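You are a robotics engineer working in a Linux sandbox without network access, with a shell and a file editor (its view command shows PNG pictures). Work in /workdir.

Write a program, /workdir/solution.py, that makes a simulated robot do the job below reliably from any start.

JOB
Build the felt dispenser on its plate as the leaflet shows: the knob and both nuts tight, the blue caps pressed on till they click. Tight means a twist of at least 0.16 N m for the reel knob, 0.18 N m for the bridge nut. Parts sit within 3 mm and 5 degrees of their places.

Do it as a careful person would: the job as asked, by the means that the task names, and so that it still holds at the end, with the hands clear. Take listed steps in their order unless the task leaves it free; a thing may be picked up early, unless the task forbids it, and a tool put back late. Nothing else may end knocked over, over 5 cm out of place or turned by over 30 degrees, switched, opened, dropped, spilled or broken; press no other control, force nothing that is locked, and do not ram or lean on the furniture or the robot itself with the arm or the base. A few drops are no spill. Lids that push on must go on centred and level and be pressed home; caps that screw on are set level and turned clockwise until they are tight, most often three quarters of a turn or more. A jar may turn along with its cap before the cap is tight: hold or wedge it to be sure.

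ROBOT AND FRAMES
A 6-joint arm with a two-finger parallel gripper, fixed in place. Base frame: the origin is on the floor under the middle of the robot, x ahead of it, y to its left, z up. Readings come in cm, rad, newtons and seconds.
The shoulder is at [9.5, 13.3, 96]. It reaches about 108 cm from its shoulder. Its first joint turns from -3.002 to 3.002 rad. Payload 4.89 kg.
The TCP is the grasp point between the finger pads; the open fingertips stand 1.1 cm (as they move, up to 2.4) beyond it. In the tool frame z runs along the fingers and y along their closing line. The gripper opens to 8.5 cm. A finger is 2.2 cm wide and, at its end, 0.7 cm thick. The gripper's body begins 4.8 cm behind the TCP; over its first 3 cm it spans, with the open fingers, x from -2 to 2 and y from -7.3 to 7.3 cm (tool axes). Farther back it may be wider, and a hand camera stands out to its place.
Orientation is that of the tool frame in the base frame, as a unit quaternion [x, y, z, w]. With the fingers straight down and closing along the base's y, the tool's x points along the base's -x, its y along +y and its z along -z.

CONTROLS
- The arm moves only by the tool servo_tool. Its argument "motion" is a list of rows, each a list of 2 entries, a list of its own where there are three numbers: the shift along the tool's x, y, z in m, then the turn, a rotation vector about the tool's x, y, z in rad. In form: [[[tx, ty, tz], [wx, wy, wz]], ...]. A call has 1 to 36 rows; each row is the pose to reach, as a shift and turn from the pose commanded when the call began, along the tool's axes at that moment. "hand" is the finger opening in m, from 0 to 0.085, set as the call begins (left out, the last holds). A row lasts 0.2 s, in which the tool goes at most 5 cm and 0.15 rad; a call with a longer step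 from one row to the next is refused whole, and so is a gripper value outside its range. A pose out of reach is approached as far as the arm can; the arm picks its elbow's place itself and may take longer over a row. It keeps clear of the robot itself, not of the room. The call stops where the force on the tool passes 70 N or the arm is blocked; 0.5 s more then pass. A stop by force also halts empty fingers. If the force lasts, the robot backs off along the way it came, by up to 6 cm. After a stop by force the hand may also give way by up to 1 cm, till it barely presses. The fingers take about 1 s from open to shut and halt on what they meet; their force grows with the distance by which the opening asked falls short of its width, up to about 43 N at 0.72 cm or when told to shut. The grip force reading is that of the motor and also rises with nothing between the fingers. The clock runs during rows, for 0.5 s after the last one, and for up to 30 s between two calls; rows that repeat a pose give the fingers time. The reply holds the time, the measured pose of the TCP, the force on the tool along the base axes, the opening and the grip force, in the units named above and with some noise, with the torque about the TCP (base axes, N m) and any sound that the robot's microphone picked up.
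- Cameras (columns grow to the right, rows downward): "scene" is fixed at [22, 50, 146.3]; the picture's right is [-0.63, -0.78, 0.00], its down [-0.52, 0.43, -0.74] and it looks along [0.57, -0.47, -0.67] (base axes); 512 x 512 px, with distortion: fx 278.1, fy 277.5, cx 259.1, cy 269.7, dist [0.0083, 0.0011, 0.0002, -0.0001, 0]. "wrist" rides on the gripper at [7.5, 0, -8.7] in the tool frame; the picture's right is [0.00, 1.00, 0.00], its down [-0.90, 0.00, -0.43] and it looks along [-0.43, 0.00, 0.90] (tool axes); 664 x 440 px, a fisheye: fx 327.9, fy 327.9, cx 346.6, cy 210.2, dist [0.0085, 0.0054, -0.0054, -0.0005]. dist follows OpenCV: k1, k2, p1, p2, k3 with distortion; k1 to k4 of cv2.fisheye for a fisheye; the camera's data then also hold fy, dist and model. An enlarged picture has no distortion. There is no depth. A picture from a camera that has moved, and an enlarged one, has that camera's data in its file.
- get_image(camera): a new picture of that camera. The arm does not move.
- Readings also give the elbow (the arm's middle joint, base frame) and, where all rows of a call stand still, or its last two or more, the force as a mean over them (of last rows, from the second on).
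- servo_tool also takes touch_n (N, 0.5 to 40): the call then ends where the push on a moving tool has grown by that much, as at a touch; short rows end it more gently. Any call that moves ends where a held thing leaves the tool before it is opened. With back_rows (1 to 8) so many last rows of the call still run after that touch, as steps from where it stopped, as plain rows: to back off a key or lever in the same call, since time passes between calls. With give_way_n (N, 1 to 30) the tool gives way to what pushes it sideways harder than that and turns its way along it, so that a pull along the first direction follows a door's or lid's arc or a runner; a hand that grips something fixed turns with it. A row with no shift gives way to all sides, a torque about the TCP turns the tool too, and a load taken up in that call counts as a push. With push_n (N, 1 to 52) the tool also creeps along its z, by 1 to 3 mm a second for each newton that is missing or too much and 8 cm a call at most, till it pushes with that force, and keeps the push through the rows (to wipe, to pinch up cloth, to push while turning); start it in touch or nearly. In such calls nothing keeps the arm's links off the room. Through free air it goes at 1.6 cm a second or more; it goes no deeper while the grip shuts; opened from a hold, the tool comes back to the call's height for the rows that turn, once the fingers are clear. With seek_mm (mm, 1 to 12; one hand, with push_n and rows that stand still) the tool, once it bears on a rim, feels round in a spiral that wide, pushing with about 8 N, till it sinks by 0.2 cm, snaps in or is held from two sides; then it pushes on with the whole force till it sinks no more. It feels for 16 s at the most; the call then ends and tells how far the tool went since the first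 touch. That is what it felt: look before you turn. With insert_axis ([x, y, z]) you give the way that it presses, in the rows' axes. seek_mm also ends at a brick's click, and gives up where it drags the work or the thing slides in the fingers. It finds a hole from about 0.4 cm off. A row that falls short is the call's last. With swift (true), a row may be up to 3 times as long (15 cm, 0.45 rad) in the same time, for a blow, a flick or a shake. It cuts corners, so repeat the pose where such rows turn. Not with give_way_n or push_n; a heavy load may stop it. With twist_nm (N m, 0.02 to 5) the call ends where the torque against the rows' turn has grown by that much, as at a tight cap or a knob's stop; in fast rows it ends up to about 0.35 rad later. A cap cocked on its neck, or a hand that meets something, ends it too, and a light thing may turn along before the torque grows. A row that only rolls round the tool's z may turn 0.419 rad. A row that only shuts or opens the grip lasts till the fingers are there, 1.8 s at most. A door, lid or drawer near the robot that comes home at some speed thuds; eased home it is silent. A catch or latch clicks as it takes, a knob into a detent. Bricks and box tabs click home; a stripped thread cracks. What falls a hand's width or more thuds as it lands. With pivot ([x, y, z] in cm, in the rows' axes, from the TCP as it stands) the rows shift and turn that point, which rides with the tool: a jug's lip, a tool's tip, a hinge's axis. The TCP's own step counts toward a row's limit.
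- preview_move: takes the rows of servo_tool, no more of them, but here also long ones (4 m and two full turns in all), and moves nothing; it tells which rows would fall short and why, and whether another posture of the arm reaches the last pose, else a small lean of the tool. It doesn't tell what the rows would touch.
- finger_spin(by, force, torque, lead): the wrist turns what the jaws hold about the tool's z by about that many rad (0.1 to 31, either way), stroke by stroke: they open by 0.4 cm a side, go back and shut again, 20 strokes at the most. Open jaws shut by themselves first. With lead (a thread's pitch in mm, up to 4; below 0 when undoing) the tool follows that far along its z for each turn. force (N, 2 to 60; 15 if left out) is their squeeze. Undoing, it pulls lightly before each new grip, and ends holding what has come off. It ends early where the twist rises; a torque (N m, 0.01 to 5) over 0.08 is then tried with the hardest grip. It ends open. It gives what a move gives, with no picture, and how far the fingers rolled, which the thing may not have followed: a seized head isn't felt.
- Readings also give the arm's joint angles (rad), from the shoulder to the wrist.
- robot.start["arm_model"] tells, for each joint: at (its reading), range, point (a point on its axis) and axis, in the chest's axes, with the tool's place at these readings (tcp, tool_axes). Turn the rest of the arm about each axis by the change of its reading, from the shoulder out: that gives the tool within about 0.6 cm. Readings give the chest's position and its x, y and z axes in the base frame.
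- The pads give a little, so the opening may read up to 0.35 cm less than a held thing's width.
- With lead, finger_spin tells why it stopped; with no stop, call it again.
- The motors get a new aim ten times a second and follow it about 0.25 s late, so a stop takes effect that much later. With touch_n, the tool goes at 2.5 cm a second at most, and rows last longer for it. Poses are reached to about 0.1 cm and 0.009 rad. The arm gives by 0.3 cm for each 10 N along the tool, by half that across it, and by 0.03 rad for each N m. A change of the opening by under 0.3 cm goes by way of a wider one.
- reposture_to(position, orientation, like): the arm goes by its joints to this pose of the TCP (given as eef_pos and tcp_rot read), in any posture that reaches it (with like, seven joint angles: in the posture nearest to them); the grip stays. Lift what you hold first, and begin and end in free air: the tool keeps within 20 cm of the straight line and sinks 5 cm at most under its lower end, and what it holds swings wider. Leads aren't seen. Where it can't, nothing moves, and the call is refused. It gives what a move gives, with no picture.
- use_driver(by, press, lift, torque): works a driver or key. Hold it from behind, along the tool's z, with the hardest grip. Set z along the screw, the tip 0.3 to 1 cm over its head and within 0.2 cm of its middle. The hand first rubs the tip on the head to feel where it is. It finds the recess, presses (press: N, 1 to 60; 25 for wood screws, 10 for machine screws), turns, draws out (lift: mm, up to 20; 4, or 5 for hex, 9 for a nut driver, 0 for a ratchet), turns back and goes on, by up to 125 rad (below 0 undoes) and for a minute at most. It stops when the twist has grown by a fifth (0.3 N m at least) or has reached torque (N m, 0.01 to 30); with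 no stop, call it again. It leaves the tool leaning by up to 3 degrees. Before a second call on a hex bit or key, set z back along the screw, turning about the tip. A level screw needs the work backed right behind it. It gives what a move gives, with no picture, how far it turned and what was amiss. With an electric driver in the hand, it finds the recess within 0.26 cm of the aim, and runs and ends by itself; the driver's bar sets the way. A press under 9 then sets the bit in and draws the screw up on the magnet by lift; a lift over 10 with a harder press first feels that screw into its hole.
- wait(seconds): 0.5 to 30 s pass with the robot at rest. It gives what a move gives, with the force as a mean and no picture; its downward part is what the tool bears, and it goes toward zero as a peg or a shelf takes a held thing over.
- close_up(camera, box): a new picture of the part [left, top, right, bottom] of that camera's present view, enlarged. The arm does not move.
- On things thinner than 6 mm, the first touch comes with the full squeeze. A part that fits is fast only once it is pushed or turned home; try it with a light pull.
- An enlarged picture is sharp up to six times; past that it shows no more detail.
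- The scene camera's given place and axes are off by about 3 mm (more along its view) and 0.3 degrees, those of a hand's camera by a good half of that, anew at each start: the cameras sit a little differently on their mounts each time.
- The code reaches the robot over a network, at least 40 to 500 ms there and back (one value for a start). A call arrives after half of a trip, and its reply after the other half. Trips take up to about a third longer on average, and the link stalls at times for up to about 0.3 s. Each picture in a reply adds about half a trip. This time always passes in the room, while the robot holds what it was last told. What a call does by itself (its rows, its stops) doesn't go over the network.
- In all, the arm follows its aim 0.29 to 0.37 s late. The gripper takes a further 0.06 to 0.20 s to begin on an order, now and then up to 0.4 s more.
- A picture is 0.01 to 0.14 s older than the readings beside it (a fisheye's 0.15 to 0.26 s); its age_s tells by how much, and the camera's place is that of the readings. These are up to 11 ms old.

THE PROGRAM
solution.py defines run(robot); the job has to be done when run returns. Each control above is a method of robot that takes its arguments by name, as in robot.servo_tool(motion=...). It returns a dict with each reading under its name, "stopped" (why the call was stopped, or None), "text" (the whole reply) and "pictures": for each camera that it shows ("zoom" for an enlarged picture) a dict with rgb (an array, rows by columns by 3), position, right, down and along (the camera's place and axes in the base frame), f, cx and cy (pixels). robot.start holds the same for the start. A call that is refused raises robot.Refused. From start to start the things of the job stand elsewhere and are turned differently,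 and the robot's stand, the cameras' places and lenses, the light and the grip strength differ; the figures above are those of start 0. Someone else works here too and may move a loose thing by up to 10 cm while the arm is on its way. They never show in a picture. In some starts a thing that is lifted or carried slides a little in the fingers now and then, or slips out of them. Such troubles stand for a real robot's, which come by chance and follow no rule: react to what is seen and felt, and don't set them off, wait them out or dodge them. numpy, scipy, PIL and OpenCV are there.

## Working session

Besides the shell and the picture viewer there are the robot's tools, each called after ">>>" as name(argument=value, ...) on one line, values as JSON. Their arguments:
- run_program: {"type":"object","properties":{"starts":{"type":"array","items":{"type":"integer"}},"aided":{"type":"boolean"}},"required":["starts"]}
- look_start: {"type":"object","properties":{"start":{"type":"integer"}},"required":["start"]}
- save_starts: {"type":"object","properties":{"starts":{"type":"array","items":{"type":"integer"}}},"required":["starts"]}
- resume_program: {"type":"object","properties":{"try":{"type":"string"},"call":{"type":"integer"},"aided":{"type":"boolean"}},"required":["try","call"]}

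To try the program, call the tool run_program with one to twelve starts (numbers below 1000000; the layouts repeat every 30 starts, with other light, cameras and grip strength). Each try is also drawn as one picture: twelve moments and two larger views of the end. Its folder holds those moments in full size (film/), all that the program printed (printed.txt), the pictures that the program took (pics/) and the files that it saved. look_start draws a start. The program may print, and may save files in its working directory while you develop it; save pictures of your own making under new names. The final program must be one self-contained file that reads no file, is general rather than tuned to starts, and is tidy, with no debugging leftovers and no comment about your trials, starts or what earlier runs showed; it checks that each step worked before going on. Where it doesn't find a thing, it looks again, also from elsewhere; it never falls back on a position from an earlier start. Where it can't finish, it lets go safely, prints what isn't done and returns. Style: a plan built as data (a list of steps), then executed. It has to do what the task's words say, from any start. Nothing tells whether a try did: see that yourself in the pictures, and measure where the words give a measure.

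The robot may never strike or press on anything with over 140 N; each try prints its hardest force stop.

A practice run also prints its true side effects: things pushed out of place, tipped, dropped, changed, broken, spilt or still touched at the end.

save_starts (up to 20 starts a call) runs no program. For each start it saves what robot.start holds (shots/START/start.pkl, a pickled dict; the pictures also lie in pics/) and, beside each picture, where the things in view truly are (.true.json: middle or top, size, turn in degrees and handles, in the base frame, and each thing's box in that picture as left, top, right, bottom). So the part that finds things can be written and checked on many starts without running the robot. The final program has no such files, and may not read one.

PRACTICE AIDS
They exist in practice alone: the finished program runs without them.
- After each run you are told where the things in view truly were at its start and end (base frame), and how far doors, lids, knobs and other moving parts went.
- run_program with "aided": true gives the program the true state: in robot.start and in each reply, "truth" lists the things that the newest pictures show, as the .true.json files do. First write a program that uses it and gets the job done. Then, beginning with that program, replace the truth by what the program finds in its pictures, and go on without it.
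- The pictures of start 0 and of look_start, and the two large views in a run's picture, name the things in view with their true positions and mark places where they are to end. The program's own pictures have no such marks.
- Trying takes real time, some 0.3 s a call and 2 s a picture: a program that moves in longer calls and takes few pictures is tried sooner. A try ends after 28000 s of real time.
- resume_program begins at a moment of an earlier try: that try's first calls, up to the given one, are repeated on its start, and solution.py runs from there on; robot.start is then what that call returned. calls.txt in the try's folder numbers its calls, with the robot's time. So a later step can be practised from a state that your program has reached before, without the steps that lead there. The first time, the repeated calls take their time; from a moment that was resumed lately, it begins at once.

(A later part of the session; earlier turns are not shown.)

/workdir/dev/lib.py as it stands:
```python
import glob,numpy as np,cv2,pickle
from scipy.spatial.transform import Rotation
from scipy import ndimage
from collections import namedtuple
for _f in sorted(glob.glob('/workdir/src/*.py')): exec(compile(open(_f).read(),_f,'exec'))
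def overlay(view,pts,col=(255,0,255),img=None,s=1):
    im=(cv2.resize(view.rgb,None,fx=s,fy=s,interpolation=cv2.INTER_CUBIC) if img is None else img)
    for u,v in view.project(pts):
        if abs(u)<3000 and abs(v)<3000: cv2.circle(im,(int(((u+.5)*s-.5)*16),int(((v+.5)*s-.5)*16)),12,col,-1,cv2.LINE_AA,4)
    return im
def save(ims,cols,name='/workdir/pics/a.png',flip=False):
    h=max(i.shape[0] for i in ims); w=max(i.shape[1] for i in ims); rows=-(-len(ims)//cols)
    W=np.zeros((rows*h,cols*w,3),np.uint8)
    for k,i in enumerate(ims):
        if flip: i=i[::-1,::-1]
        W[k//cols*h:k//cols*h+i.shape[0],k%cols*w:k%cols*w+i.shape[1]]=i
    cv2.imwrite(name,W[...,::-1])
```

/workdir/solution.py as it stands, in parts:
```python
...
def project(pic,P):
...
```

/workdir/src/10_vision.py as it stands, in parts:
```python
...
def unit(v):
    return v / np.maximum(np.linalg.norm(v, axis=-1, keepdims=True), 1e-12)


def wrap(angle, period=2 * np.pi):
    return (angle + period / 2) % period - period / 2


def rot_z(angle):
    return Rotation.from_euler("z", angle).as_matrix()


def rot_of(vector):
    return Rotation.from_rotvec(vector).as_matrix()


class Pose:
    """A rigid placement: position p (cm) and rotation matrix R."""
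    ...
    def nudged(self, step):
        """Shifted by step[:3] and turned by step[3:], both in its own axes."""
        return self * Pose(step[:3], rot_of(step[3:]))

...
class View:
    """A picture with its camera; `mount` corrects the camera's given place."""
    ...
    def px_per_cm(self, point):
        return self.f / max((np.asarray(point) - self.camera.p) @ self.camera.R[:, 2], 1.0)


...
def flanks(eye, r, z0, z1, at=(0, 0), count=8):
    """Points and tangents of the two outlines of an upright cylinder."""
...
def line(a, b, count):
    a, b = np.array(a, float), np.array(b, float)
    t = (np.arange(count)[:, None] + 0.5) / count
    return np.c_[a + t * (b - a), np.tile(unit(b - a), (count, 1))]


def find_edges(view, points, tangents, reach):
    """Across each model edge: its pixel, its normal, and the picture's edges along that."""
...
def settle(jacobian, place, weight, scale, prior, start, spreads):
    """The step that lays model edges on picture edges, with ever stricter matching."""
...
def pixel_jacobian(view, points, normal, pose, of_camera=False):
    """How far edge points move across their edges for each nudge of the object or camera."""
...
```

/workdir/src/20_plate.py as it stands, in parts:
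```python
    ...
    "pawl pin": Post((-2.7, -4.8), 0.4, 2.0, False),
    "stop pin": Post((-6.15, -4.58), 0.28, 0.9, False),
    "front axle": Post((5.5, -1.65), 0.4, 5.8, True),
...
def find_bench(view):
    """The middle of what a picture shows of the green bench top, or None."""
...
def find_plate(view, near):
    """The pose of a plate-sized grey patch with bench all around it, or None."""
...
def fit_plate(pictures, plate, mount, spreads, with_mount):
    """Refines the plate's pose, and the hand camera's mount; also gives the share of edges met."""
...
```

View /workdir/pics/a.png

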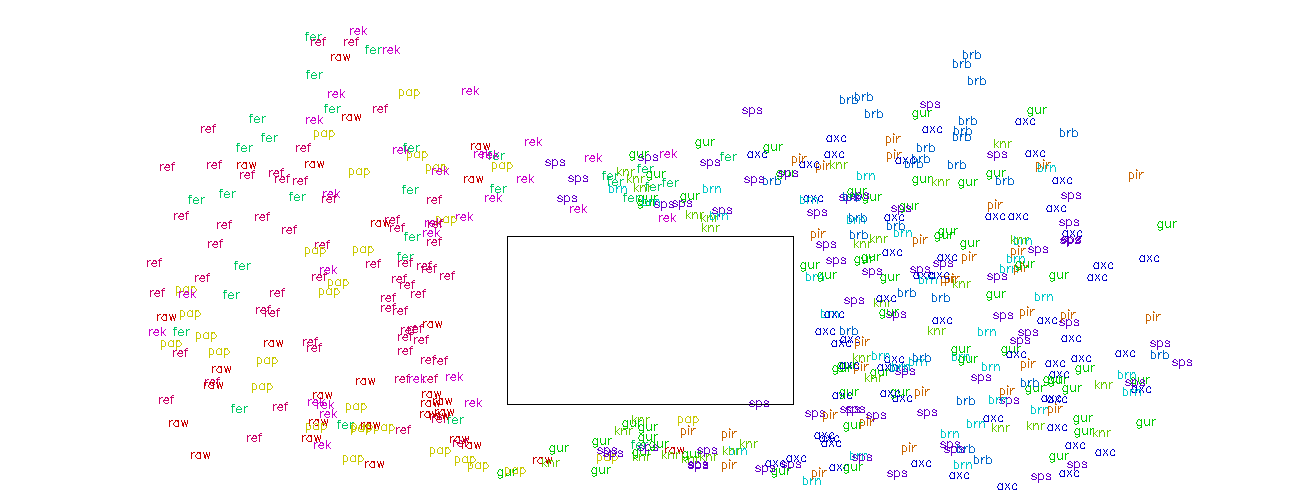

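```bash
cd /workdir; cat > src/00_head.py <<'E'
"""Builds the felt dispenser on its plate, in the order of the leaflet.

Lengths are in cm and angles in rad, in the robot's base frame unless said otherwise.
"""
from collections import namedtuple

import cv2
import numpy as np
from scipy import ndimage
from scipy.spatial.transform import Rotation


E
cat > src/50_arm.py <<'E'
# --------------------------------------------------------------------------
# The arm. A heading is the level direction in which the hand camera looks.
# --------------------------------------------------------------------------

FINGERS_DOWN = np.diag([-1.0, 1.0, -1.0])
CAMERA_ON_TOOL = Pose([7.5, 0, -8.7], Rotation.from_matrix(
    [[0, -0.9028, -0.43], [1, 0, 0], [0, -0.43, 0.9028]]).as_matrix())
CLEAR_ROW = 128


def tool_pose(position, heading, pitch=0.0):
    return Pose(position, rot_z(heading) @ rot_of([0, -pitch, 0]) @ FINGERS_DOWN)


def bearing(position):
    return float(np.arctan2(position[1], position[0]))


def heading_of(pose):
    """The tool's heading, counted the way the wrist reaches it."""
    centre = bearing(pose.p) - 0.2
    return centre + wrap(np.arctan2(-pose.R[0, 1], pose.R[1, 1]) - centre)


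def between(start, end, step=4.5, turn=0.13):
    """Poses on the way from one to another; the wrist turns within its range."""
    h0, h1 = heading_of(start), heading_of(end)
    lean0 = rot_z(-h0) @ start.R
    lean = Rotation.from_matrix(rot_z(-h1) @ end.R @ lean0.T).as_rotvec()
    count = int(np.ceil(max(np.linalg.norm(end.p - start.p) / step,
                            np.hypot(h1 - h0, np.linalg.norm(lean)) / turn, 1e-6)))
    return [Pose(start.p + t * (end.p - start.p), rot_z(h0 + t * (h1 - h0)) @ rot_of(t * lean) @ lean0)
            for t in np.arange(1, count + 1) / count]


class Arm:
    """The robot's controls, with poses in the base frame as the hand camera gives it."""

    def __init__(self, robot):
        self.robot = robot
        self.lens = robot.start["pictures"]["wrist"]
        self.mount = Pose([0, 0, 0])
        self.offset = np.zeros(3)
        self.twist = np.eye(3)
        self.note(robot.start)
        self.align(self.lens)

    def note(self, reply):
        self.reply = reply
        self.reading = Pose(reply["eef_pos"], Rotation.from_quat(reply["tcp_rot"]).as_matrix())
        self.opening = float(reply["opening"])
        self.force = np.array(reply["wrist_force"], float)
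        return reply

    @property
    def tcp(self):
        return Pose(self.reading.p + self.offset, self.twist @ self.reading.R)

    def align(self, picture):
        """Ties the pose readings to the hand camera's place."""
        tcp = View(picture).given * CAMERA_ON_TOOL.inv()
        self.offset = tcp.p - self.reading.p
        self.twist = tcp.R @ self.reading.R.T

    def follow(self, poses, **options):
        """Runs through poses, one a row; stops at the first call that is stopped."""
        base = self.tcp
        for first in range(0, len(poses), 36):
            steps = [base.inv() * pose for pose in poses[first:first + 36]]
            rows = [[(step.p / 100).tolist(), Rotation.from_matrix(step.R).as_rotvec().tolist()]
                    for step in steps]
            if self.note(self.robot.servo_tool(motion=rows, **options))["stopped"]:
                break
            base = base * steps[-1]
        return self.reply

    def move(self, *goals, step=4.5, rest=2, opening=None, **options):
        poses = [self.tcp]
        for goal in goals:
            poses += between(poses[-1], goal, step)
        if opening is not None:
            options["hand"] = float(np.clip(opening, 0, 8.5)) / 100
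        return self.follow(poses[1:] + poses[-1:] * rest, **options)

    def wide_view(self):
        picture = self.robot.get_image(camera="wrist")["pictures"]["wrist"]
        self.align(picture)
        return View(picture, self.mount)

    def close_view(self, point, radius):
        """An enlarged picture of a ball of that radius around a point."""
        camera = self.tcp * CAMERA_ON_TOOL
        lens = View(self.lens)
        height, width = lens.rgb.shape[:2]
        half = np.clip(lens.f * np.arctan2(radius, np.linalg.norm(point - camera.p)), 55, height // 2 - 1)
        u, v = np.clip(lens.project(point, camera), half, [width - half, height - half])
        box = [int(u - half), int(v - half), int(u + half), int(v + half)]
        picture = self.robot.close_up(camera="wrist", box=box)["pictures"]["zoom"]
        self.align(picture)
        return View(picture, self.mount)

    def viewpoint(self, point, distance, heading, pitch=0.0):
        """The tool's pose from which a point is seen clear of the fingers."""
        camera = tool_pose([0, 0, 0], heading, pitch) * CAMERA_ON_TOOL
        ray = camera.R @ unit(np.array([0, np.tan((CLEAR_ROW - self.lens["cy"]) / self.lens["f"]), 1]))
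        return tool_pose(point - distance * ray - camera.p, heading, pitch)
E
cat > dev/mk.sh <<'E'
#!/bin/bash
cat /workdir/src/*.py "$@" > /workdir/solution.py
python3 -m py_compile /workdir/solution.py
E
cat > dev/t1.py <<'E'
import pickle,time
def run(robot):
    a=Arm(robot); log=dict(cal=[],sur=[],parts=[],truth=[],start=robot.start['pictures'])
    sv=View(robot.start['pictures']['scene']); b=find_bench(sv); plate=find_plate(sv,b)
    if plate.R[:,1]@b<0: plate=plate*Pose([0,0,0],rot_z(np.pi))
    h=plate.yaw+np.pi/2; h=wrap(h); log['plate0']=(plate.p,plate.R)
    up=lambda: Pose([*a.tcp.p[:2],max(a.tcp.p[2],108)],a.tcp.R)
    def rep(g):
        e=g.inv()*a.tcp
        print('err',e.p.round(2),Rotation.from_matrix(e.R).as_rotvec().round(4),'off',a.offset.round(3),Rotation.from_matrix(a.twist).as_rotvec().round(4),a.reply['stopped'])
    for u,v in [(-42,-3),(-42,20),(-14,20),(14,20),(42,20),(42,-3),(14,-3),(-14,-3)]:
        P=plate([u,v,-2.8]); g=a.viewpoint(P,45,h); a.move(g)
        log['sur'].append(a.close_view(P,19).picture); log['truth']+=a.reply.get('truth',{}) if 0 else []
    for dh,pitch,d,u in [(0,0,46,0),(-1.3,0.3,30,3),(0,0.45,22,5),(0,0,20,-5),(1.3,0.3,30,3),(2.1,0,26,4)]:
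        P=plate([u,0,1.5]); g=a.viewpoint(P,d,h+dh,pitch); a.move(g)
        log['cal'].append(a.close_view(P,d*0.42).picture); rep(g)
    pickle.dump(log,open('log.pkl','wb'))
E
dev/mk.sh dev/t1.py
```

```text
(no output)
```

>>> run_program(starts=[0,1,2,3,5,13])

```text
start 0: the program ran to its end; ended at 42 s after 28 calls; force stops 0; side effects: none; picture: runs/007_start0/film.png
truly, at the start (base frame, cm): ratchet wheel middle [54.3, 7.7, 75.0], turned 51.0 degrees; pawl middle [84.0, 17.4, 75.4], turned -86.0 degrees; reel flange middle [64.7, 18.6, 75.3], turned 172.0 degrees; reel flange middle [78.2, 32.0, 75.3], turned 152.0 degrees; felt reel middle [95.9, 23.0, 75.1], turned -4.0 degrees; guide roller middle [75.4, -33.2, 75.5], turned 12.0 degrees; spacer middle [76.2, -45.8, 76.5], turned -89.0 degrees; guide roller middle [59.6, -45.5, 75.5], turned 12.0 degrees; spacer middle [54.0, -33.5, 76.5], turned 145.0 degrees; knurled roller middle [55.2, -13.0, 75.5], turned 165.0 degrees; pinch roller middle [75.9, -20.9, 75.5], turned 124.0 degrees; bridge bar middle [90.7, -37.1, 74.6], turned 172.0 degrees; reel knob middle [59.6, 28.8, 75.5], turned -120.0 degrees; axle cap middle [59.8, -22.5, 74.8], turned 178.0 degrees; bridge nut middle [65.5, -37.2, 75.0], turned 178.0 degrees; axle cap middle [63.2, -27.8, 74.8], turned -34.0 degrees
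truly, at the end (base frame, cm): ratchet wheel middle [54.3, 7.7, 75.0], turned 51.0 degrees; pawl middle [84.0, 17.4, 75.4], turned -86.0 degrees; reel flange middle [64.7, 18.6, 75.3], turned 172.0 degrees; reel flange middle [78.2, 32.0, 75.3], turned 152.0 degrees; felt reel middle [95.9, 23.0, 75.1], turned -4.0 degrees; guide roller middle [75.4, -33.2, 75.5], turned 12.0 degrees; spacer middle [76.2, -45.8, 76.5], turned -89.0 degrees; guide roller middle [59.6, -45.5, 75.5], turned 12.0 degrees; spacer middle [54.0, -33.5, 76.5], turned 145.0 degrees; knurled roller middle [55.2, -13.0, 75.5], turned 165.0 degrees; pinch roller middle [75.9, -20.9, 75.5], turned 124.0 degrees; bridge bar middle [90.7, -37.1, 74.6], turned 172.0 degrees; reel knob middle [59.6, 28.8, 75.5], turned -120.0 degrees; axle cap middle [59.8, -22.5, 74.8], turned 178.0 degrees; bridge nut middle [65.5, -37.2, 75.0], turned 178.0 degrees; axle cap middle [63.2, -27.8, 74.8], turned -34.0 degrees
err [-0.    0.32 -0.12] [0.0076 0.0028 0.0013] off [ 0.029  0.093 -0.041] [-0.0016 -0.0011  0.0018] None
err [ 0.05  0.03 -0.19] [0.0003 0.0072 0.0012] off [ 0.004  0.074 -0.035] [-0.0011 -0.0003  0.001 ] None
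err [-0.09 -0.09  0.06] [ 0.0038  0.0017 -0.0002] off [ 0.002  0.071 -0.07 ] [-0.0017 -0.0004  0.0009] None
err [ 0.   -0.01 -0.04] [ 0.0002  0.0006 -0.0057] off [ 0.002  0.069 -0.064] [-0.0002  0.0006  0.0008] None
err [0.06 0.16 0.02] [ 0.0064 -0.002   0.0067] off [ 0.015  0.064 -0.035] [-0.0004 -0.0002  0.0011] None
err [-0.08 -0.02 -0.03] [-0.0041  0.001  -0.0029] off [ 0.016  0.048 -0.057] [-0.0004 -0.0006  0.0014] None

start 1: the program ran to its end; ended at 40 s after 28 calls; force stops 0; side effects: none; picture: runs/007_start1/film.png
truly, at the start (base frame, cm): ratchet wheel middle [26.8, -45.3, 75.0], turned -103.0 degrees; pawl middle [66.0, -47.3, 75.4], turned 55.0 degrees; reel flange middle [55.6, -37.9, 75.3], turned -174.0 degrees; reel flange middle [72.0, -32.0, 75.3], turned 28.0 degrees; felt reel middle [59.8, -17.0, 75.1], turned 154.0 degrees; guide roller middle [46.7, -61.0, 75.5], turned 161.0 degrees; spacer middle [53.0, -57.3, 76.5], turned -50.0 degrees; guide roller middle [6.1, -75.6, 75.5], turned 108.0 degrees; spacer middle [21.1, -70.7, 76.5], turned 136.0 degrees; knurled roller middle [40.9, -64.0, 75.5], turned 48.0 degrees; pinch roller middle [17.0, -84.0, 75.5], turned 13.0 degrees; bridge bar middle [34.5, -94.2, 74.6], turned 152.0 degrees; reel knob middle [75.4, -42.4, 75.5], turned -39.0 degrees; axle cap middle [-3.3, -76.2, 74.8], turned 92.0 degrees; bridge nut middle [29.4, -67.5, 75.0], turned -154.0 degrees; axle cap middle [23.0, -91.9, 74.8], turned 15.0 degrees
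truly, at the end (base frame, cm): ratchet wheel middle [26.8, -45.3, 75.0], turned -103.0 degrees; pawl middle [66.0, -47.3, 75.4], turned 55.0 degrees; reel flange middle [55.6, -37.9, 75.3], turned -174.0 degrees; reel flange middle [72.0, -32.0, 75.3], turned 28.0 degrees; felt reel middle [59.8, -17.0, 75.1], turned 154.0 degrees; guide roller middle [46.7, -61.0, 75.5], turned 161.0 degrees; spacer middle [53.0, -57.3, 76.5], turned -50.0 degrees; guide roller middle [6.1, -75.6, 75.5], turned 108.0 degrees; spacer middle [21.1, -70.7, 76.5], turned 136.0 degrees; knurled roller middle [40.9, -64.0, 75.5], turned 48.0 degrees; pinch roller middle [17.0, -84.0, 75.5], turned 13.0 degrees; bridge bar middle [34.5, -94.2, 74.6], turned 152.0 degrees; reel knob middle [75.4, -42.4, 75.5], turned -39.0 degrees; axle cap middle [-3.3, -76.2, 74.8], turned 92.0 degrees; bridge nut middle [29.4, -67.5, 75.0], turned -154.0 degrees; axle cap middle [23.0, -91.9, 74.8], turned 15.0 degrees
err [-0.2   0.14 -0.02] [-0.001   0.0014  0.0013] off [-0.055 -0.063 -0.03 ] [-0.0002  0.0011 -0.0005] None
err [-0.15 -0.17 -0.05] [-0.001  -0.0037 -0.0008] off [-0.011 -0.054 -0.049] [-0.0009 -0.0008  0.0026] None
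err [-0.01 -0.    0.08] [-0.0005  0.0019  0.0006] off [-0.057 -0.054 -0.042] [-0.002   0.0006  0.0005] None
err [ 0.07  0.03 -0.03] [ 0.001  -0.0009 -0.0052] off [-0.058 -0.033 -0.003] [-0.0013  0.     -0.0002] None
err [-0.03  0.11  0.05] [ 0.0029 -0.0011  0.0062] off [-0.078 -0.05  -0.054] [-0.0009 -0.0002 -0.0005] None
err [ 0.05 -0.01  0.03] [-0.003  -0.0009 -0.0022] off [-0.066 -0.045 -0.023] [-0.0004 -0.0014  0.0017] None

start 2: the program ran to its end; ended at 40 s after 28 calls; force stops 0; side effects: none; picture: runs/007_start2/film.png
truly, at the start (base frame, cm): ratchet wheel middle [42.1, 33.5, 75.0], turned -93.0 degrees; pawl middle [63.6, 33.2, 75.4], turned 177.0 degrees; reel flange middle [54.1, 27.7, 75.3], turned -95.0 degrees; reel flange middle [57.8, 42.4, 75.3], turned 90.0 degrees; felt reel middle [75.3, 41.5, 75.1], turned -16.0 degrees; guide roller middle [40.8, 1.7, 75.5], turned -63.0 degrees; spacer middle [52.5, -30.3, 76.5], turned -103.0 degrees; guide roller middle [66.8, -30.6, 75.5], turned -135.0 degrees; spacer middle [51.4, -36.9, 76.5], turned 78.0 degrees; knurled roller middle [54.6, -18.4, 75.5], turned 80.0 degrees; pinch roller middle [70.8, -20.8, 75.5], turned -143.0 degrees; bridge bar middle [67.5, -8.2, 74.6], turned -39.0 degrees; reel knob middle [65.7, 25.8, 75.5], turned 109.0 degrees; axle cap middle [43.8, -35.1, 74.8], turned 122.0 degrees; bridge nut middle [48.6, -25.8, 75.0], turned -162.0 degrees; axle cap middle [48.2, -18.4, 74.8], turned -27.0 degrees
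truly, at the end (base frame, cm): ratchet wheel middle [42.1, 33.5, 75.0], turned -93.0 degrees; pawl middle [63.6, 33.2, 75.4], turned 177.0 degrees; reel flange middle [54.1, 27.7, 75.3], turned -95.0 degrees; reel flange middle [57.8, 42.4, 75.3], turned 90.0 degrees; felt reel middle [75.3, 41.5, 75.1], turned -16.0 degrees; guide roller middle [40.8, 1.7, 75.5], turned -63.0 degrees; spacer middle [52.5, -30.3, 76.5], turned -103.0 degrees; guide roller middle [66.8, -30.6, 75.5], turned -135.0 degrees; spacer middle [51.4, -36.9, 76.5], turned 78.0 degrees; knurled roller middle [54.6, -18.4, 75.5], turned 80.0 degrees; pinch roller middle [70.8, -20.8, 75.5], turned -143.0 degrees; bridge bar middle [67.5, -8.2, 74.6], turned -39.0 degrees; reel knob middle [65.7, 25.8, 75.5], turned 109.0 degrees; axle cap middle [43.8, -35.1, 74.8], turned 122.0 degrees; bridge nut middle [48.6, -25.8, 75.0], turned -162.0 degrees; axle cap middle [48.2, -18.4, 74.8], turned -27.0 degrees
err [-0.34 -0.11 -0.25] [ 0.0027  0.0018 -0.0021] off [-0.035 -0.05  -0.044] [-0.0006 -0.0001  0.0003] None
err [0.01 0.02 0.06] [ 0.0023 -0.0009  0.0008] off [-0.051 -0.061 -0.067] [-0.0014  0.0003  0.0005] None
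err [0.12 0.16 0.07] [-0.0019  0.0016  0.0013] off [-0.045 -0.068 -0.019] [-0.0016 -0.0002  0.0008] None
err [ 0.19 -0.15  0.02] [ 0.0001 -0.0047  0.0036] off [-0.04  -0.094 -0.035] [-0.0003 -0.0007  0.0006] None
err [-0.07 -0.1   0.12] [-0.0037 -0.0009 -0.0043] off [-0.007 -0.087 -0.037] [-0.0012  0.0004  0.0007] None
err [ 0.03 -0.12 -0.1 ] [-0.0026  0.0009  0.0036] off [-0.009 -0.083 -0.056] [-0.0002  0.0009 -0.0005] None

start 3: the program ran to its end; ended at 37 s after 28 calls; force stops 0; side effects: none; picture: runs/007_start3/film.png
truly, at the start (base frame, cm): ratchet wheel middle [89.2, 22.0, 75.0], turned -4.0 degrees; pawl middle [50.1, -6.0, 75.4], turned -92.0 degrees; reel flange middle [68.6, 17.8, 75.3], turned -89.0 degrees; reel flange middle [56.3, 33.4, 75.3], turned -2.0 degrees; felt reel middle [79.0, -9.1, 75.1], turned -139.0 degrees; guide roller middle [67.8, -44.4, 75.5], turned -147.0 degrees; spacer middle [55.3, -32.8, 76.5], turned -78.0 degrees; guide roller middle [77.0, -31.7, 75.5], turned -73.0 degrees; spacer middle [51.1, -53.1, 76.5], turned 158.0 degrees; knurled roller middle [50.5, -16.3, 75.5], turned -116.0 degrees; pinch roller middle [58.1, -46.0, 75.5], turned -89.0 degrees; bridge bar middle [79.1, -44.9, 74.6], turned -148.0 degrees; reel knob middle [73.6, 8.9, 75.5], turned 4.0 degrees; axle cap middle [62.3, -29.1, 74.8], turned -173.0 degrees; bridge nut middle [60.7, -36.9, 75.0], turned 120.0 degrees; axle cap middle [61.1, -50.5, 74.8], turned -72.0 degrees
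truly, at the end (base frame, cm): ratchet wheel middle [89.2, 22.0, 75.0], turned -4.0 degrees; pawl middle [50.1, -6.0, 75.4], turned -92.0 degrees; reel flange middle [68.6, 17.8, 75.3], turned -89.0 degrees; reel flange middle [56.3, 33.4, 75.3], turned -2.0 degrees; felt reel middle [79.0, -9.1, 75.1], turned -139.0 degrees; guide roller middle [67.8, -44.4, 75.5], turned -147.0 degrees; spacer middle [55.3, -32.8, 76.5], turned -78.0 degrees; guide roller middle [77.0, -31.7, 75.5], turned -73.0 degrees; spacer middle [51.1, -53.1, 76.5], turned 158.0 degrees; knurled roller middle [50.5, -16.3, 75.5], turned -116.0 degrees; pinch roller middle [58.1, -46.0, 75.5], turned -89.0 degrees; bridge bar middle [79.1, -44.9, 74.6], turned -148.0 degrees; reel knob middle [73.6, 8.9, 75.5], turned 4.0 degrees; axle cap middle [62.3, -29.1, 74.8], turned -173.0 degrees; bridge nut middle [60.7, -36.9, 75.0], turned 120.0 degrees; axle cap middle [61.1, -50.5, 74.8], turned -72.0 degrees
err [-0.07  0.06 -0.22] [0.0007 0.0004 0.0039] off [-0.027 -0.044 -0.043] [-0.0007 -0.0016 -0.001 ] None
err [ 0.18 -0.12 -0.06] [-0.0016  0.0024  0.0026] off [-0.02  -0.043 -0.038] [-0.0001 -0.0004  0.0005] None
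err [ 0.01 -0.15  0.  ] [0.0023 0.0049 0.0009] off [-0.04  -0.07  -0.013] [-0.0004 -0.0013  0.0005] None
err [-0.13  0.06 -0.24] [-0.0029 -0.0066  0.0012] off [-0.028 -0.04  -0.041] [-0.001  -0.0005 -0.0003] None
err [0.08 0.12 0.06] [-0.0047  0.005  -0.0021] off [-0.037 -0.1   -0.044] [-0.0005 -0.0006  0.0004] None
err [ 0.1  -0.14 -0.05] [ 0.0009 -0.0054 -0.0004] off [-0.001 -0.07  -0.009] [ 0.0014 -0.0004  0.0015] None

start 5: the program ran to its end; ended at 39 s after 28 calls; force stops 0; side effects: none; picture: runs/007_start5/film.png
truly, at the start (base frame, cm): ratchet wheel middle [48.9, 47.7, 75.0], turned 131.0 degrees; pawl middle [58.3, 51.1, 75.4], turned 72.0 degrees; reel flange middle [50.9, 28.7, 75.3], turned 81.0 degrees; reel flange middle [63.7, 37.6, 75.3], turned 172.0 degrees; felt reel middle [84.4, 39.9, 75.1], turned -15.0 degrees; guide roller middle [42.3, 17.7, 75.5], turned -137.0 degrees; spacer middle [45.1, -10.5, 76.5], turned -106.0 degrees; guide roller middle [55.9, -44.8, 75.5], turned -13.0 degrees; spacer middle [65.3, -29.8, 76.5], turned 76.0 degrees; knurled roller middle [50.1, -31.2, 75.5], turned -90.0 degrees; pinch roller middle [55.3, -17.0, 75.5], turned -39.0 degrees; bridge bar middle [79.5, -25.4, 74.6], turned -70.0 degrees; reel knob middle [65.6, 26.9, 75.5], turned 39.0 degrees; axle cap middle [46.1, -38.3, 74.8], turned 68.0 degrees; bridge nut middle [63.5, -34.6, 75.0], turned 91.0 degrees; axle cap middle [45.1, -15.3, 74.8], turned -94.0 degrees
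truly, at the end (base frame, cm): ratchet wheel middle [48.9, 47.7, 75.0], turned 131.0 degrees; pawl middle [58.3, 51.1, 75.4], turned 72.0 degrees; reel flange middle [50.9, 28.7, 75.3], turned 81.0 degrees; reel flange middle [63.7, 37.6, 75.3], turned 172.0 degrees; felt reel middle [84.4, 39.9, 75.1], turned -15.0 degrees; guide roller middle [42.3, 17.7, 75.5], turned -137.0 degrees; spacer middle [45.1, -10.5, 76.5], turned -106.0 degrees; guide roller middle [55.9, -44.8, 75.5], turned -13.0 degrees; spacer middle [65.3, -29.8, 76.5], turned 76.0 degrees; knurled roller middle [50.1, -31.2, 75.5], turned -90.0 degrees; pinch roller middle [55.3, -17.0, 75.5], turned -39.0 degrees; bridge bar middle [79.5, -25.4, 74.6], turned -70.0 degrees; reel knob middle [65.6, 26.9, 75.5], turned 39.0 degrees; axle cap middle [46.1, -38.3, 74.8], turned 68.0 degrees; axle cap middle [45.1, -15.3, 74.8], turned -94.0 degrees; bridge nut middle [63.5, -19.0, 75.0], turned 50.0 degrees
err [-0.09  0.08  0.1 ] [-0.0011 -0.     -0.0018] off [-0.03  -0.094 -0.05 ] [-0.0009 -0.     -0.0004] None
err [ 0.02 -0.12 -0.09] [-0.004  -0.0003  0.0004] off [-0.077 -0.068 -0.042] [-0.0015  0.0001 -0.0013] None
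err [-0.03 -0.04  0.15] [0.0008 0.0019 0.0013] off [-0.036 -0.063 -0.052] [-0.0011  0.0001  0.0003] None
err [ 0.14 -0.02  0.04] [-0.0007  0.0054 -0.005 ] off [-0.038 -0.096 -0.03 ] [-0.0014 -0.0006 -0.0012] None
err [-0.02  0.04 -0.06] [ 0.0039 -0.0051  0.0077] off [-0.02  -0.089 -0.046] [-0.0003  0.001  -0.0014] None
err [-0.05 -0.05  0.03] [-0.0047  0.006  -0.0033] off [-0.023 -0.096 -0.075] [-0.0013 -0.0005 -0.0009] None

start 13: the program ran to its end; ended at 40 s after 28 calls; force stops 0; side effects: none; picture: runs/007_start13/film.png
truly, at the start (base frame, cm): ratchet wheel middle [58.2, -32.0, 75.0], turned 50.0 degrees; pawl middle [63.5, -57.0, 75.4], turned -47.0 degrees; reel flange middle [67.3, -45.6, 75.3], turned 146.0 degrees; reel flange middle [71.1, -17.0, 75.3], turned -66.0 degrees; felt reel middle [74.9, -31.9, 75.1], turned 24.0 degrees; guide roller middle [42.4, -76.2, 75.5], turned 4.0 degrees; spacer middle [44.4, -69.1, 76.5], turned 138.0 degrees; guide roller middle [33.4, -46.1, 75.5], turned -35.0 degrees; spacer middle [36.2, -78.9, 76.5], turned 97.0 degrees; knurled roller middle [54.0, -65.2, 75.5], turned -103.0 degrees; pinch roller middle [25.0, -88.5, 75.5], turned 166.0 degrees; bridge bar middle [13.6, -72.3, 74.6], turned -13.0 degrees; reel knob middle [83.0, -56.8, 75.5], turned 124.0 degrees; axle cap middle [5.5, -86.8, 74.8], turned -44.0 degrees; bridge nut middle [29.8, -80.0, 75.0], turned 126.0 degrees; axle cap middle [23.0, -54.6, 74.8], turned 10.0 degrees
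truly, at the end (base frame, cm): ratchet wheel middle [58.2, -32.0, 75.0], turned 50.0 degrees; pawl middle [63.5, -57.0, 75.4], turned -47.0 degrees; reel flange middle [67.3, -45.6, 75.3], turned 146.0 degrees; reel flange middle [71.1, -17.0, 75.3], turned -66.0 degrees; felt reel middle [74.9, -31.9, 75.1], turned 24.0 degrees; guide roller middle [42.4, -76.2, 75.5], turned 4.0 degrees; spacer middle [44.4, -69.1, 76.5], turned 138.0 degrees; guide roller middle [33.4, -46.1, 75.5], turned -35.0 degrees; spacer middle [36.2, -78.9, 76.5], turned 97.0 degrees; knurled roller middle [54.0, -65.2, 75.5], turned -103.0 degrees; pinch roller middle [25.0, -88.5, 75.5], turned 166.0 degrees; bridge bar middle [13.6, -72.3, 74.6], turned -13.0 degrees; reel knob middle [83.0, -56.8, 75.5], turned 124.0 degrees; axle cap middle [5.5, -86.8, 74.8], turned -44.0 degrees; bridge nut middle [29.8, -80.0, 75.0], turned 126.0 degrees; axle cap middle [23.0, -54.6, 74.8], turned 10.0 degrees
err [ 0.05 -0.01  0.04] [-0.0002  0.0002 -0.0001] off [ 0.04   0.058 -0.042] [-0.0005 -0.0018 -0.0016] None
err [-0.01  0.03 -0.06] [ 0.001   0.0014 -0.0014] off [ 0.037  0.096 -0.019] [-0.0011  0.0003 -0.0013] None
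err [0.03 0.01 0.01] [ 0.0013 -0.0041  0.0066] off [ 0.029  0.065 -0.038] [ 0.0003 -0.0009 -0.0016] None
err [ 0.03  0.07 -0.03] [-0.0005 -0.0011  0.    ] off [ 0.05   0.071 -0.031] [-0.0005 -0.0012 -0.0017] None
err [ 0.05 -0.18  0.07] [-0.0018  0.0016 -0.    ] off [ 0.041  0.022 -0.041] [-0.0011  0.0002 -0.0015] None
err [-0.06  0.07 -0.04] [-0.0022  0.0022 -0.0039] off [ 0.065  0.036 -0.066] [ 0.0021 -0.0021 -0.0016] None
```

```bash
cd /workdir; cat > dev/ba.py <<'E'
import sys; sys.path.insert(0,'dev'); from lib import *
G0=dict(hw=14.35,hd=8.4,spx=-8.5,spy=0,stx=-6.15,sty=-4.58,px=-2.7,py=-4.8,g1x=-.5,g1y=5,g2x=11.8,g2y=-2,rsx=5.5,rsy=6.2,fsx=5.5,fsy=-6.2,rax=5.5,ray=1.65,fax=5.5,fay=-1.65,
 rc=0.78,hc=1.9,ra=0.4,rg=.5,rs=.4,rsp=.6,rp=.4,rst=.28)
K=list(G0)
def model(eye,g):
    E=[]
    w,d=g['hw'],g['hd']
    C=[(-w,-d),(w,-d),(w,d),(-w,d)]
    for i in range(4):
        a,b=np.array(C[i]),np.array(C[(i+1)%4]); n=np.array([b[1]-a[1],a[0]-b[0]])
        if (eye[:2]-a)@n<0: E.append(line([*a,0],[*b,0],30))
    for n in('g1','g2','ra','fa'):
        at=(g[n+'x'],g[n+'y'])
        E+=[flanks(eye,g['rc'],.2,g['hc']-.2,at,6),rim(eye,g['rc'],0,1,at,20),rim(eye,g['rc'],g['hc'],-1,at,20),flanks(eye,g['ra'] if n[1]=='a' else g['rg'],2.9,4.7,at,5)]
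    for n in('rs','fs'): E.append(flanks(eye,g['rs'],.5,6,(g[n+'x'],g[n+'y']),12))
    E.append(flanks(eye,g['rsp'],.5,6.5,(g['spx'],g['spy']),14))
    E.append(flanks(eye,g['rp'],.2,1.6,(g['px'],g['py']),6))
    E.append(flanks(eye,g['rst'],.1,.6,(g['stx'],g['sty']),4))
    return np.vstack(E)
ims=[]; res=[]
for f in sys.argv[1:]:
    L=pickle.load(open(f+'/log.pkl','rb')); pics=L['cal']; G=dict(G0)
    pose=Pose(*L['plate0']); mount=Pose([0,0,0])
    pose,_,s=fit_plate(pics[:1],pose,mount,[.8,.4,.2,.1],False)
    pose,mount,s=fit_plate(pics,pose,mount,[.2,.1,.05,.03],True)
    print(f,pose.p.round(3),round(pose.yaw,4),mount.p.round(3),Rotation.from_matrix(mount.R).as_rotvec().round(4),round(s,2))
    for it,(sp,geo) in enumerate([([.08,.05],1),([.05,.02],1),([.03,.01],1)]):
        J=[];PL=[];WT=[];SC=[]
        for p in pics:
            v=View(p,mount); eye=pose.inv()(v.camera.p); E=model(eye,G)
            uv,n,pl,wt=find_edges(v,pose(E[:,:3]),E[:,3:]@pose.R.T,12)
            cols=[]
            for k in K:
                g=dict(G); g[k]+=1e-4; E2=model(eye,g)
                cols.append(((v.project(pose(E2[:,:3]))-uv)*n).sum(1)/1e-4 if len(E2)==len(E) else 0*uv[:,0])
            J.append(np.c_[pixel_jacobian(v,E[:,:3],n,pose),pixel_jacobian(v,E[:,:3],n,pose,True),np.array(cols).T]); PL.append(pl);WT.append(wt);SC.append(np.full(len(E),v.px_per_cm(pose.p)))
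        prior=np.r_[[1,1,1,1e-6,1e-6,.1],[.3]*3,[.01]*3,[.1 if geo else 1e-6]*len(K)]
        st,hit=settle(np.vstack(J),np.vstack(PL),np.vstack(WT),np.concatenate(SC),prior,0*prior,sp)
        pose=pose.nudged(st[:6]); mount=mount.nudged(st[6:12])
        for k,d in zip(K,st[12:]): G[k]+=d
    print('   ',pose.p.round(3),round(pose.yaw,4),mount.p.round(3),Rotation.from_matrix(mount.R).as_rotvec().round(4),hit.mean().round(2))
    res.append([G[k] for k in K])
    v=View(pics[0],mount); ims.append(overlay(v,pose(model(pose.inv()(v.camera.p),G)[:,:3])))
res=np.array(res)
print(' '.join(f'{k}={m:.3f}±{s:.3f}' for k,m,s in zip(K,res.mean(0),res.std(0))))
save([cv2.resize(i[150:520],None,fx=.8,fy=.8) for i in ims],3,flip=True)
E
time python3 dev/ba.py runs/007_start*
```

```text
runs/007_start0 [69.013 -4.918 76.97 ] -1.5708 [0.123 0.008 0.23 ] [-0.0037  0.0008  0.0011] 0.86
    [68.983 -4.907 76.936] -1.5724 [0.11  0.007 0.236] [-0.0033  0.0007  0.0029] 0.7
runs/007_start1 [ 38.123 -52.395  76.902] -2.3536 [-0.017 -0.065  0.237] [ 0.0013  0.0002 -0.0019] 0.88
    [ 38.114 -52.35   76.875] -2.3537 [-0.038 -0.086  0.25 ] [ 0.0012  0.0007 -0.0015] 0.71
runs/007_start13 [ 41.798 -55.792  77.008] -2.3585 [ 0.067 -0.097  0.225] [-0.0027 -0.003   0.0015] 0.9
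    [ 41.812 -55.756  76.998] -2.3575 [ 0.053 -0.101  0.162] [-0.0029 -0.0026  0.0013] 0.71
runs/007_start2 [53.976  4.917 76.971] -1.5712 [-0.077  0.158 -0.199] [-0.0014 -0.0022  0.0011] 0.91
    [53.972  4.913 76.993] -1.5721 [-0.08   0.134 -0.153] [-0.0017 -0.0027  0.0028] 0.73
runs/007_start3 [ 63.993 -10.041  76.935] -1.5697 [-0.088 -0.039 -0.186] [ 0.0027  0.0004 -0.0027] 0.88
    [ 63.969 -10.007  76.923] -1.5712 [-0.107 -0.037 -0.212] [ 0.0027  0.0006 -0.001 ] 0.72
runs/007_start5 [58.966  4.936 77.068] -1.5743 [-0.022  0.021  0.017] [0.     0.0006 0.0042] 0.88
    [58.968  4.966 77.06 ] -1.5752 [-0.033  0.025  0.048] [0.0001 0.0007 0.0051] 0.72
hw=14.368±0.028 hd=8.390±0.025 spx=-8.473±0.021 spy=0.026±0.015 stx=-6.164±0.026 sty=-4.571±0.014 px=-2.677±0.016 py=-4.779±0.017 g1x=-0.466±0.012 g1y=5.022±0.019 g2x=11.826±0.027 g2y=-1.979±0.019 rsx=5.532±0.021 rsy=6.222±0.020 fsx=5.527±0.021 fsy=-6.178±0.015 rax=5.528±0.020 ray=1.668±0.016 fax=5.526±0.019 fay=-1.630±0.014 rc=0.783±0.003 hc=1.903±0.014 ra=0.396±0.001 rg=0.494±0.002 rs=0.390±0.001 rsp=0.594±0.002 rp=0.399±0.001 rst=0.276±0.004
real	0m3.796s
user	0m5.743s
sys	0m0.115s
```

View /workdir/pics/a.png

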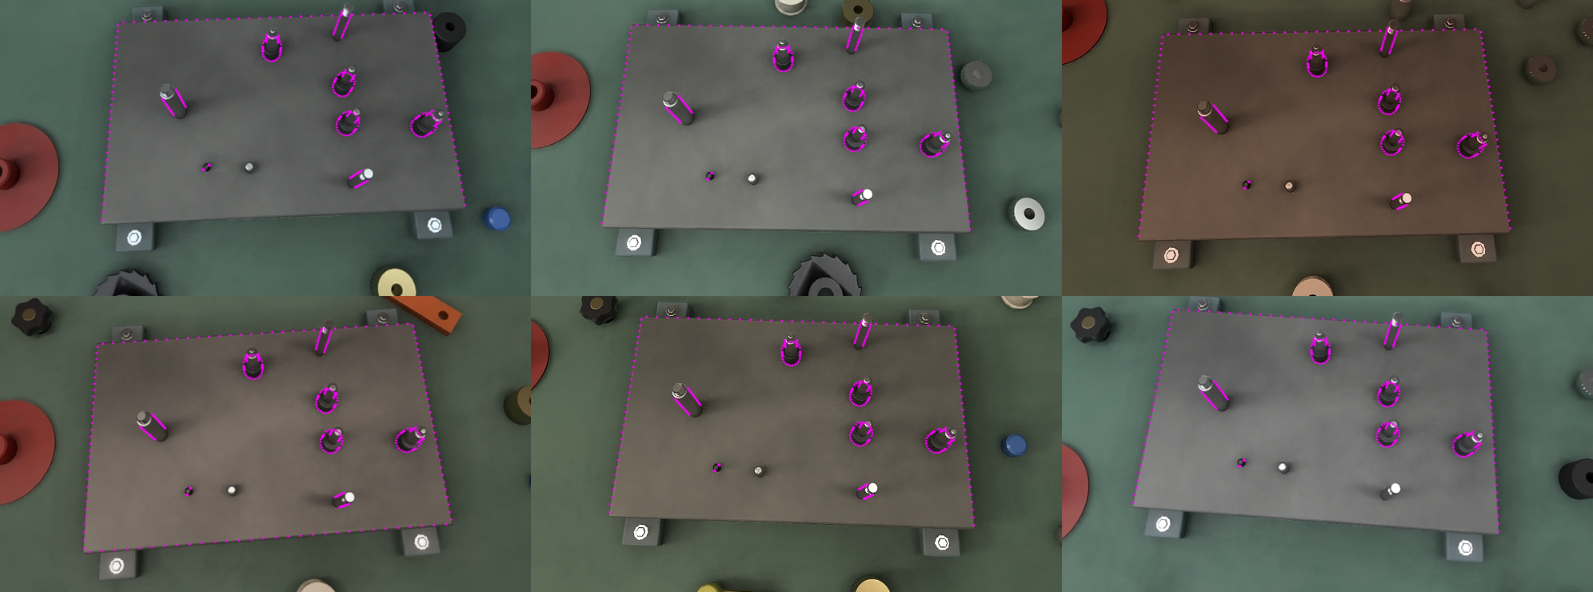

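```bash
cd /workdir; sed -i 's/^PLATE_HALF = .*/PLATE_HALF = (14.37, 8.39)/; s/^PLATE_ABOVE_BENCH = .*/PLATE_ABOVE_BENCH = 3.0/; s/(-6.15, -4.58)/(-6.19, -4.59)/' src/20_plate.py
cat > dev/t1.py <<'E'
import pickle,time
def run(robot):
    a=Arm(robot); log=dict(parts={},grip=[])
    T=robot.start['truth']; print(type(T), list(T)[:2] if isinstance(T,dict) else T[:1])
    a.mount=Pose([0.11,0.007,0.23],rot_of([-0.0035,0.0007,0.0015]))
    P={'ratchet':([54.3,7.7,75],1.0),'flange':([64.7,18.6,75.3],0),'knob':([59.6,28.8,75.5],0),'pawl':([84.0,17.4,75.4],0.2),'felt':([95.9,23,75.1],0.2),
       'bar':([90.7,-37.1,74.6],-.3),'guide':([75.4,-33.2,75.5],-.3),'spacer':([76.2,-45.8,76.5],-.3),'nut':([65.5,-37.2,75],-.6),'cap':([59.8,-22.5,74.8],-.6),'knurled':([55.2,-13,75.5],-1.2)}
    for n,(p,h) in P.items():
        p=np.array(p); r={'bar':8.5,'flange':5.2,'ratchet':3.6,'felt':3.6,'pawl':3.6,'spacer':3}.get(n,2.2); log['parts'][n]=[]
        a.move(Pose([*a.tcp.p[:2],max(a.tcp.p[2],95)],a.tcp.R),a.viewpoint(p,27,h,-0.1),a.viewpoint(p,20,h,-0.15)); log['parts'][n].append(a.close_view(p,r).picture)
        a.move(a.viewpoint(p,23,h,0.7)); log['parts'][n].append(a.close_view(p,r).picture)
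    g=tool_pose([55,20,112],2.2); a.move(Pose([*a.tcp.p[:2],100],a.tcp.R),g)
    sv=View(robot.start['pictures']['scene'])
    def shot():
        u,v=sv.project(a.tcp([2,0,-7])); log['grip'].append((a.tcp.p,a.tcp.R,a.opening,robot.close_up(camera='scene',box=[int(u-75),int(v-75),int(u+75),int(v+75)])['pictures']['zoom']))
    shot()
    g=tool_pose([55,20,118],-0.7); a.move(g); shot()
    for o in(4,2,0): a.move(g,opening=o,rest=5); shot(); log['grip'].append((a.tcp.p,a.tcp.R,a.opening,a.wide_view().picture))
    g=tool_pose([60,0,95],0.3)
    for k in range(8):
        t=time.time(); a.move(g,rest=1); e=g.inv()*a.tcp; v=a.close_view(a.tcp([0,0,5]),2); e2=g.inv()*a.tcp
        print(e.p.round(2),e2.p.round(2),Rotation.from_matrix(e2.R).as_rotvec().round(4),a.reply['time'])
    for k in range(3):
        a.note(robot.wait(seconds=0.5)); v=a.close_view(a.tcp([0,0,5]),2); e2=g.inv()*a.tcp
        print('w',e2.p.round(2),Rotation.from_matrix(e2.R).as_rotvec().round(4),a.force)
    for k in range(3):
        a.note(robot.servo_tool(motion=[[[0,0,0],[0,0,0]]])); v=a.close_view(a.tcp([0,0,5]),2); e2=g.inv()*a.tcp
        print('0',e2.p.round(2),Rotation.from_matrix(e2.R).as_rotvec().round(4),a.force)
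    for k in range(4):
        a.note(robot.servo_tool(motion=[[[0,0,0.01],[0,0,0]]])); v=a.close_view(a.tcp([0,0,5]),2); e2=g.inv()*a.tcp
        print('z',e2.p.round(2),Rotation.from_matrix(e2.R).as_rotvec().round(4),a.force)
    pickle.dump(log,open('log.pkl','wb'))
E
dev/mk.sh dev/t1.py
```

```text
(no output)
```

>>> run_program(starts=[0], aided=true)

```text
start 0: the program ran to its end; ended at 118 s after 93 calls; force stops 0; side effects: none; picture: runs/008_start0/film.png
truly, at the start (base frame, cm): ratchet wheel middle [54.3, 7.7, 75.0], turned 51.0 degrees; pawl middle [84.0, 17.4, 75.4], turned -86.0 degrees; reel flange middle [64.7, 18.6, 75.3], turned 172.0 degrees; reel flange middle [78.2, 32.0, 75.3], turned 152.0 degrees; felt reel middle [95.9, 23.0, 75.1], turned -4.0 degrees; guide roller middle [75.4, -33.2, 75.5], turned 12.0 degrees; spacer middle [76.2, -45.8, 76.5], turned -89.0 degrees; guide roller middle [59.6, -45.5, 75.5], turned 12.0 degrees; spacer middle [54.0, -33.5, 76.5], turned 145.0 degrees; knurled roller middle [55.2, -13.0, 75.5], turned 165.0 degrees; pinch roller middle [75.9, -20.9, 75.5], turned 124.0 degrees; bridge bar middle [90.7, -37.1, 74.6], turned 172.0 degrees; reel knob middle [59.6, 28.8, 75.5], turned -120.0 degrees; axle cap middle [59.8, -22.5, 74.8], turned 178.0 degrees; bridge nut middle [65.5, -37.2, 75.0], turned 178.0 degrees; axle cap middle [63.2, -27.8, 74.8], turned -34.0 degrees
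truly, at the end (base frame, cm): ratchet wheel middle [54.3, 7.7, 75.0], turned 51.0 degrees; pawl middle [84.0, 17.4, 75.4], turned -86.0 degrees; reel flange middle [64.7, 18.6, 75.3], turned 172.0 degrees; reel flange middle [78.2, 32.0, 75.3], turned 152.0 degrees; felt reel middle [95.9, 23.0, 75.1], turned -4.0 degrees; guide roller middle [75.4, -33.2, 75.5], turned 12.0 degrees; spacer middle [76.2, -45.8, 76.5], turned -89.0 degrees; guide roller middle [59.6, -45.5, 75.5], turned 12.0 degrees; spacer middle [54.0, -33.5, 76.5], turned 145.0 degrees; knurled roller middle [55.2, -13.0, 75.5], turned 165.0 degrees; pinch roller middle [75.9, -20.9, 75.5], turned 124.0 degrees; bridge bar middle [90.7, -37.1, 74.6], turned 172.0 degrees; reel knob middle [59.6, 28.8, 75.5], turned -120.0 degrees; axle cap middle [59.8, -22.5, 74.8], turned 178.0 degrees; bridge nut middle [65.5, -37.2, 75.0], turned 178.0 degrees; axle cap middle [63.2, -27.8, 74.8], turned -34.0 degrees
<class 'list'> [{'name': 'ratchet wheel', 'centre': [54.3, 7.7, 75.0], 'size': [5.8, 5.8, 2.0], 'yaw': 51.0, 'tilt': 0, 'foot_top_z': [74.0, 76.0]}]
[ 0.27 -0.12  0.1 ] [ 0.26 -0.12  0.12] [ 0.0044 -0.0011  0.0042] 94.6
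[-0.02  0.1  -0.08] [ 0.02  0.1  -0.08] [-0.0029  0.0039 -0.0043] 96.1
[ 0.01  0.06 -0.01] [-0.02  0.03  0.01] [0.0022 0.0005 0.0019] 97.5
[-0.02  0.03  0.01] [-0.02  0.03  0.01] [0.0022 0.0005 0.002 ] 99.0
[ 0.01 -0.12 -0.09] [ 0.01 -0.1  -0.1 ] [0.0024 0.0003 0.002 ] 100.4
[-0.04  0.01 -0.04] [-0.03  0.03 -0.02] [-0.006  -0.0015 -0.004 ] 101.9
[-0.03  0.03 -0.02] [-0.03  0.03 -0.02] [-0.006  -0.0015 -0.004 ] 103.3
[-0.04  0.05 -0.02] [-0.02  0.02 -0.04] [0.0062 0.0009 0.0047] 104.8
w [-0.03  0.02 -0.04] [0.0061 0.0009 0.0047] [-0.9 -1.2 -0.8]
w [-0.03  0.02 -0.04] [0.0061 0.0009 0.0047] [ 0.1 -0.1 -0.5]
w [-0.03  0.02 -0.04] [0.006  0.0009 0.0048] [-0.8 -0.1 -0.1]
0 [-0.03  0.02 -0.04] [0.006  0.0009 0.0048] [ 0.3 -0.4 -0.6]
0 [-0.03  0.02 -0.04] [0.0061 0.0009 0.0047] [ 0.2 -0.3  0.2]
0 [-0.03  0.02 -0.04] [0.0061 0.0009 0.0047] [ 0.2 -0.4  0.1]
z [-0.04  0.04  1.02] [0.0061 0.001  0.0044] [ 0.1  0.8 -0.5]
z [-0.03  0.03  2.02] [0.0059 0.0009 0.0048] [-0.7  0.1 -0.2]
z [-0.03  0.03  3.11] [0.0061 0.0009 0.0045] [0.9 0.9 0.1]
z [ 0.04 -0.05  4.05] [0.0061 0.001  0.0046] [-0.6  0.2 -0.7]
```

```bash
cd /workdir; python3 - <<'E'
import sys; sys.path.insert(0,'dev'); from lib import *
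L=pickle.load(open('runs/008_start0/log.pkl','rb'))
ims=[cv2.resize(p['rgb'],(330,330),interpolation=cv2.INTER_AREA) for n,ps in L['parts'].items() for p in ps]
save(ims,6,flip=True)
ims=[g[3]['rgb'] if g[3]['rgb'].shape[1]==512 else cv2.resize(g[3]['rgb'],(512,339)) for g in L['grip']]
save([ims[i] for i in (0,1,2,4,6,3,5,7)],4,'pics/b.png')
for g in L['grip']: print(g[2])
E
```

```text
8.52
8.52
4.03
4.03
2.02
2.02
0.0
0.0
```

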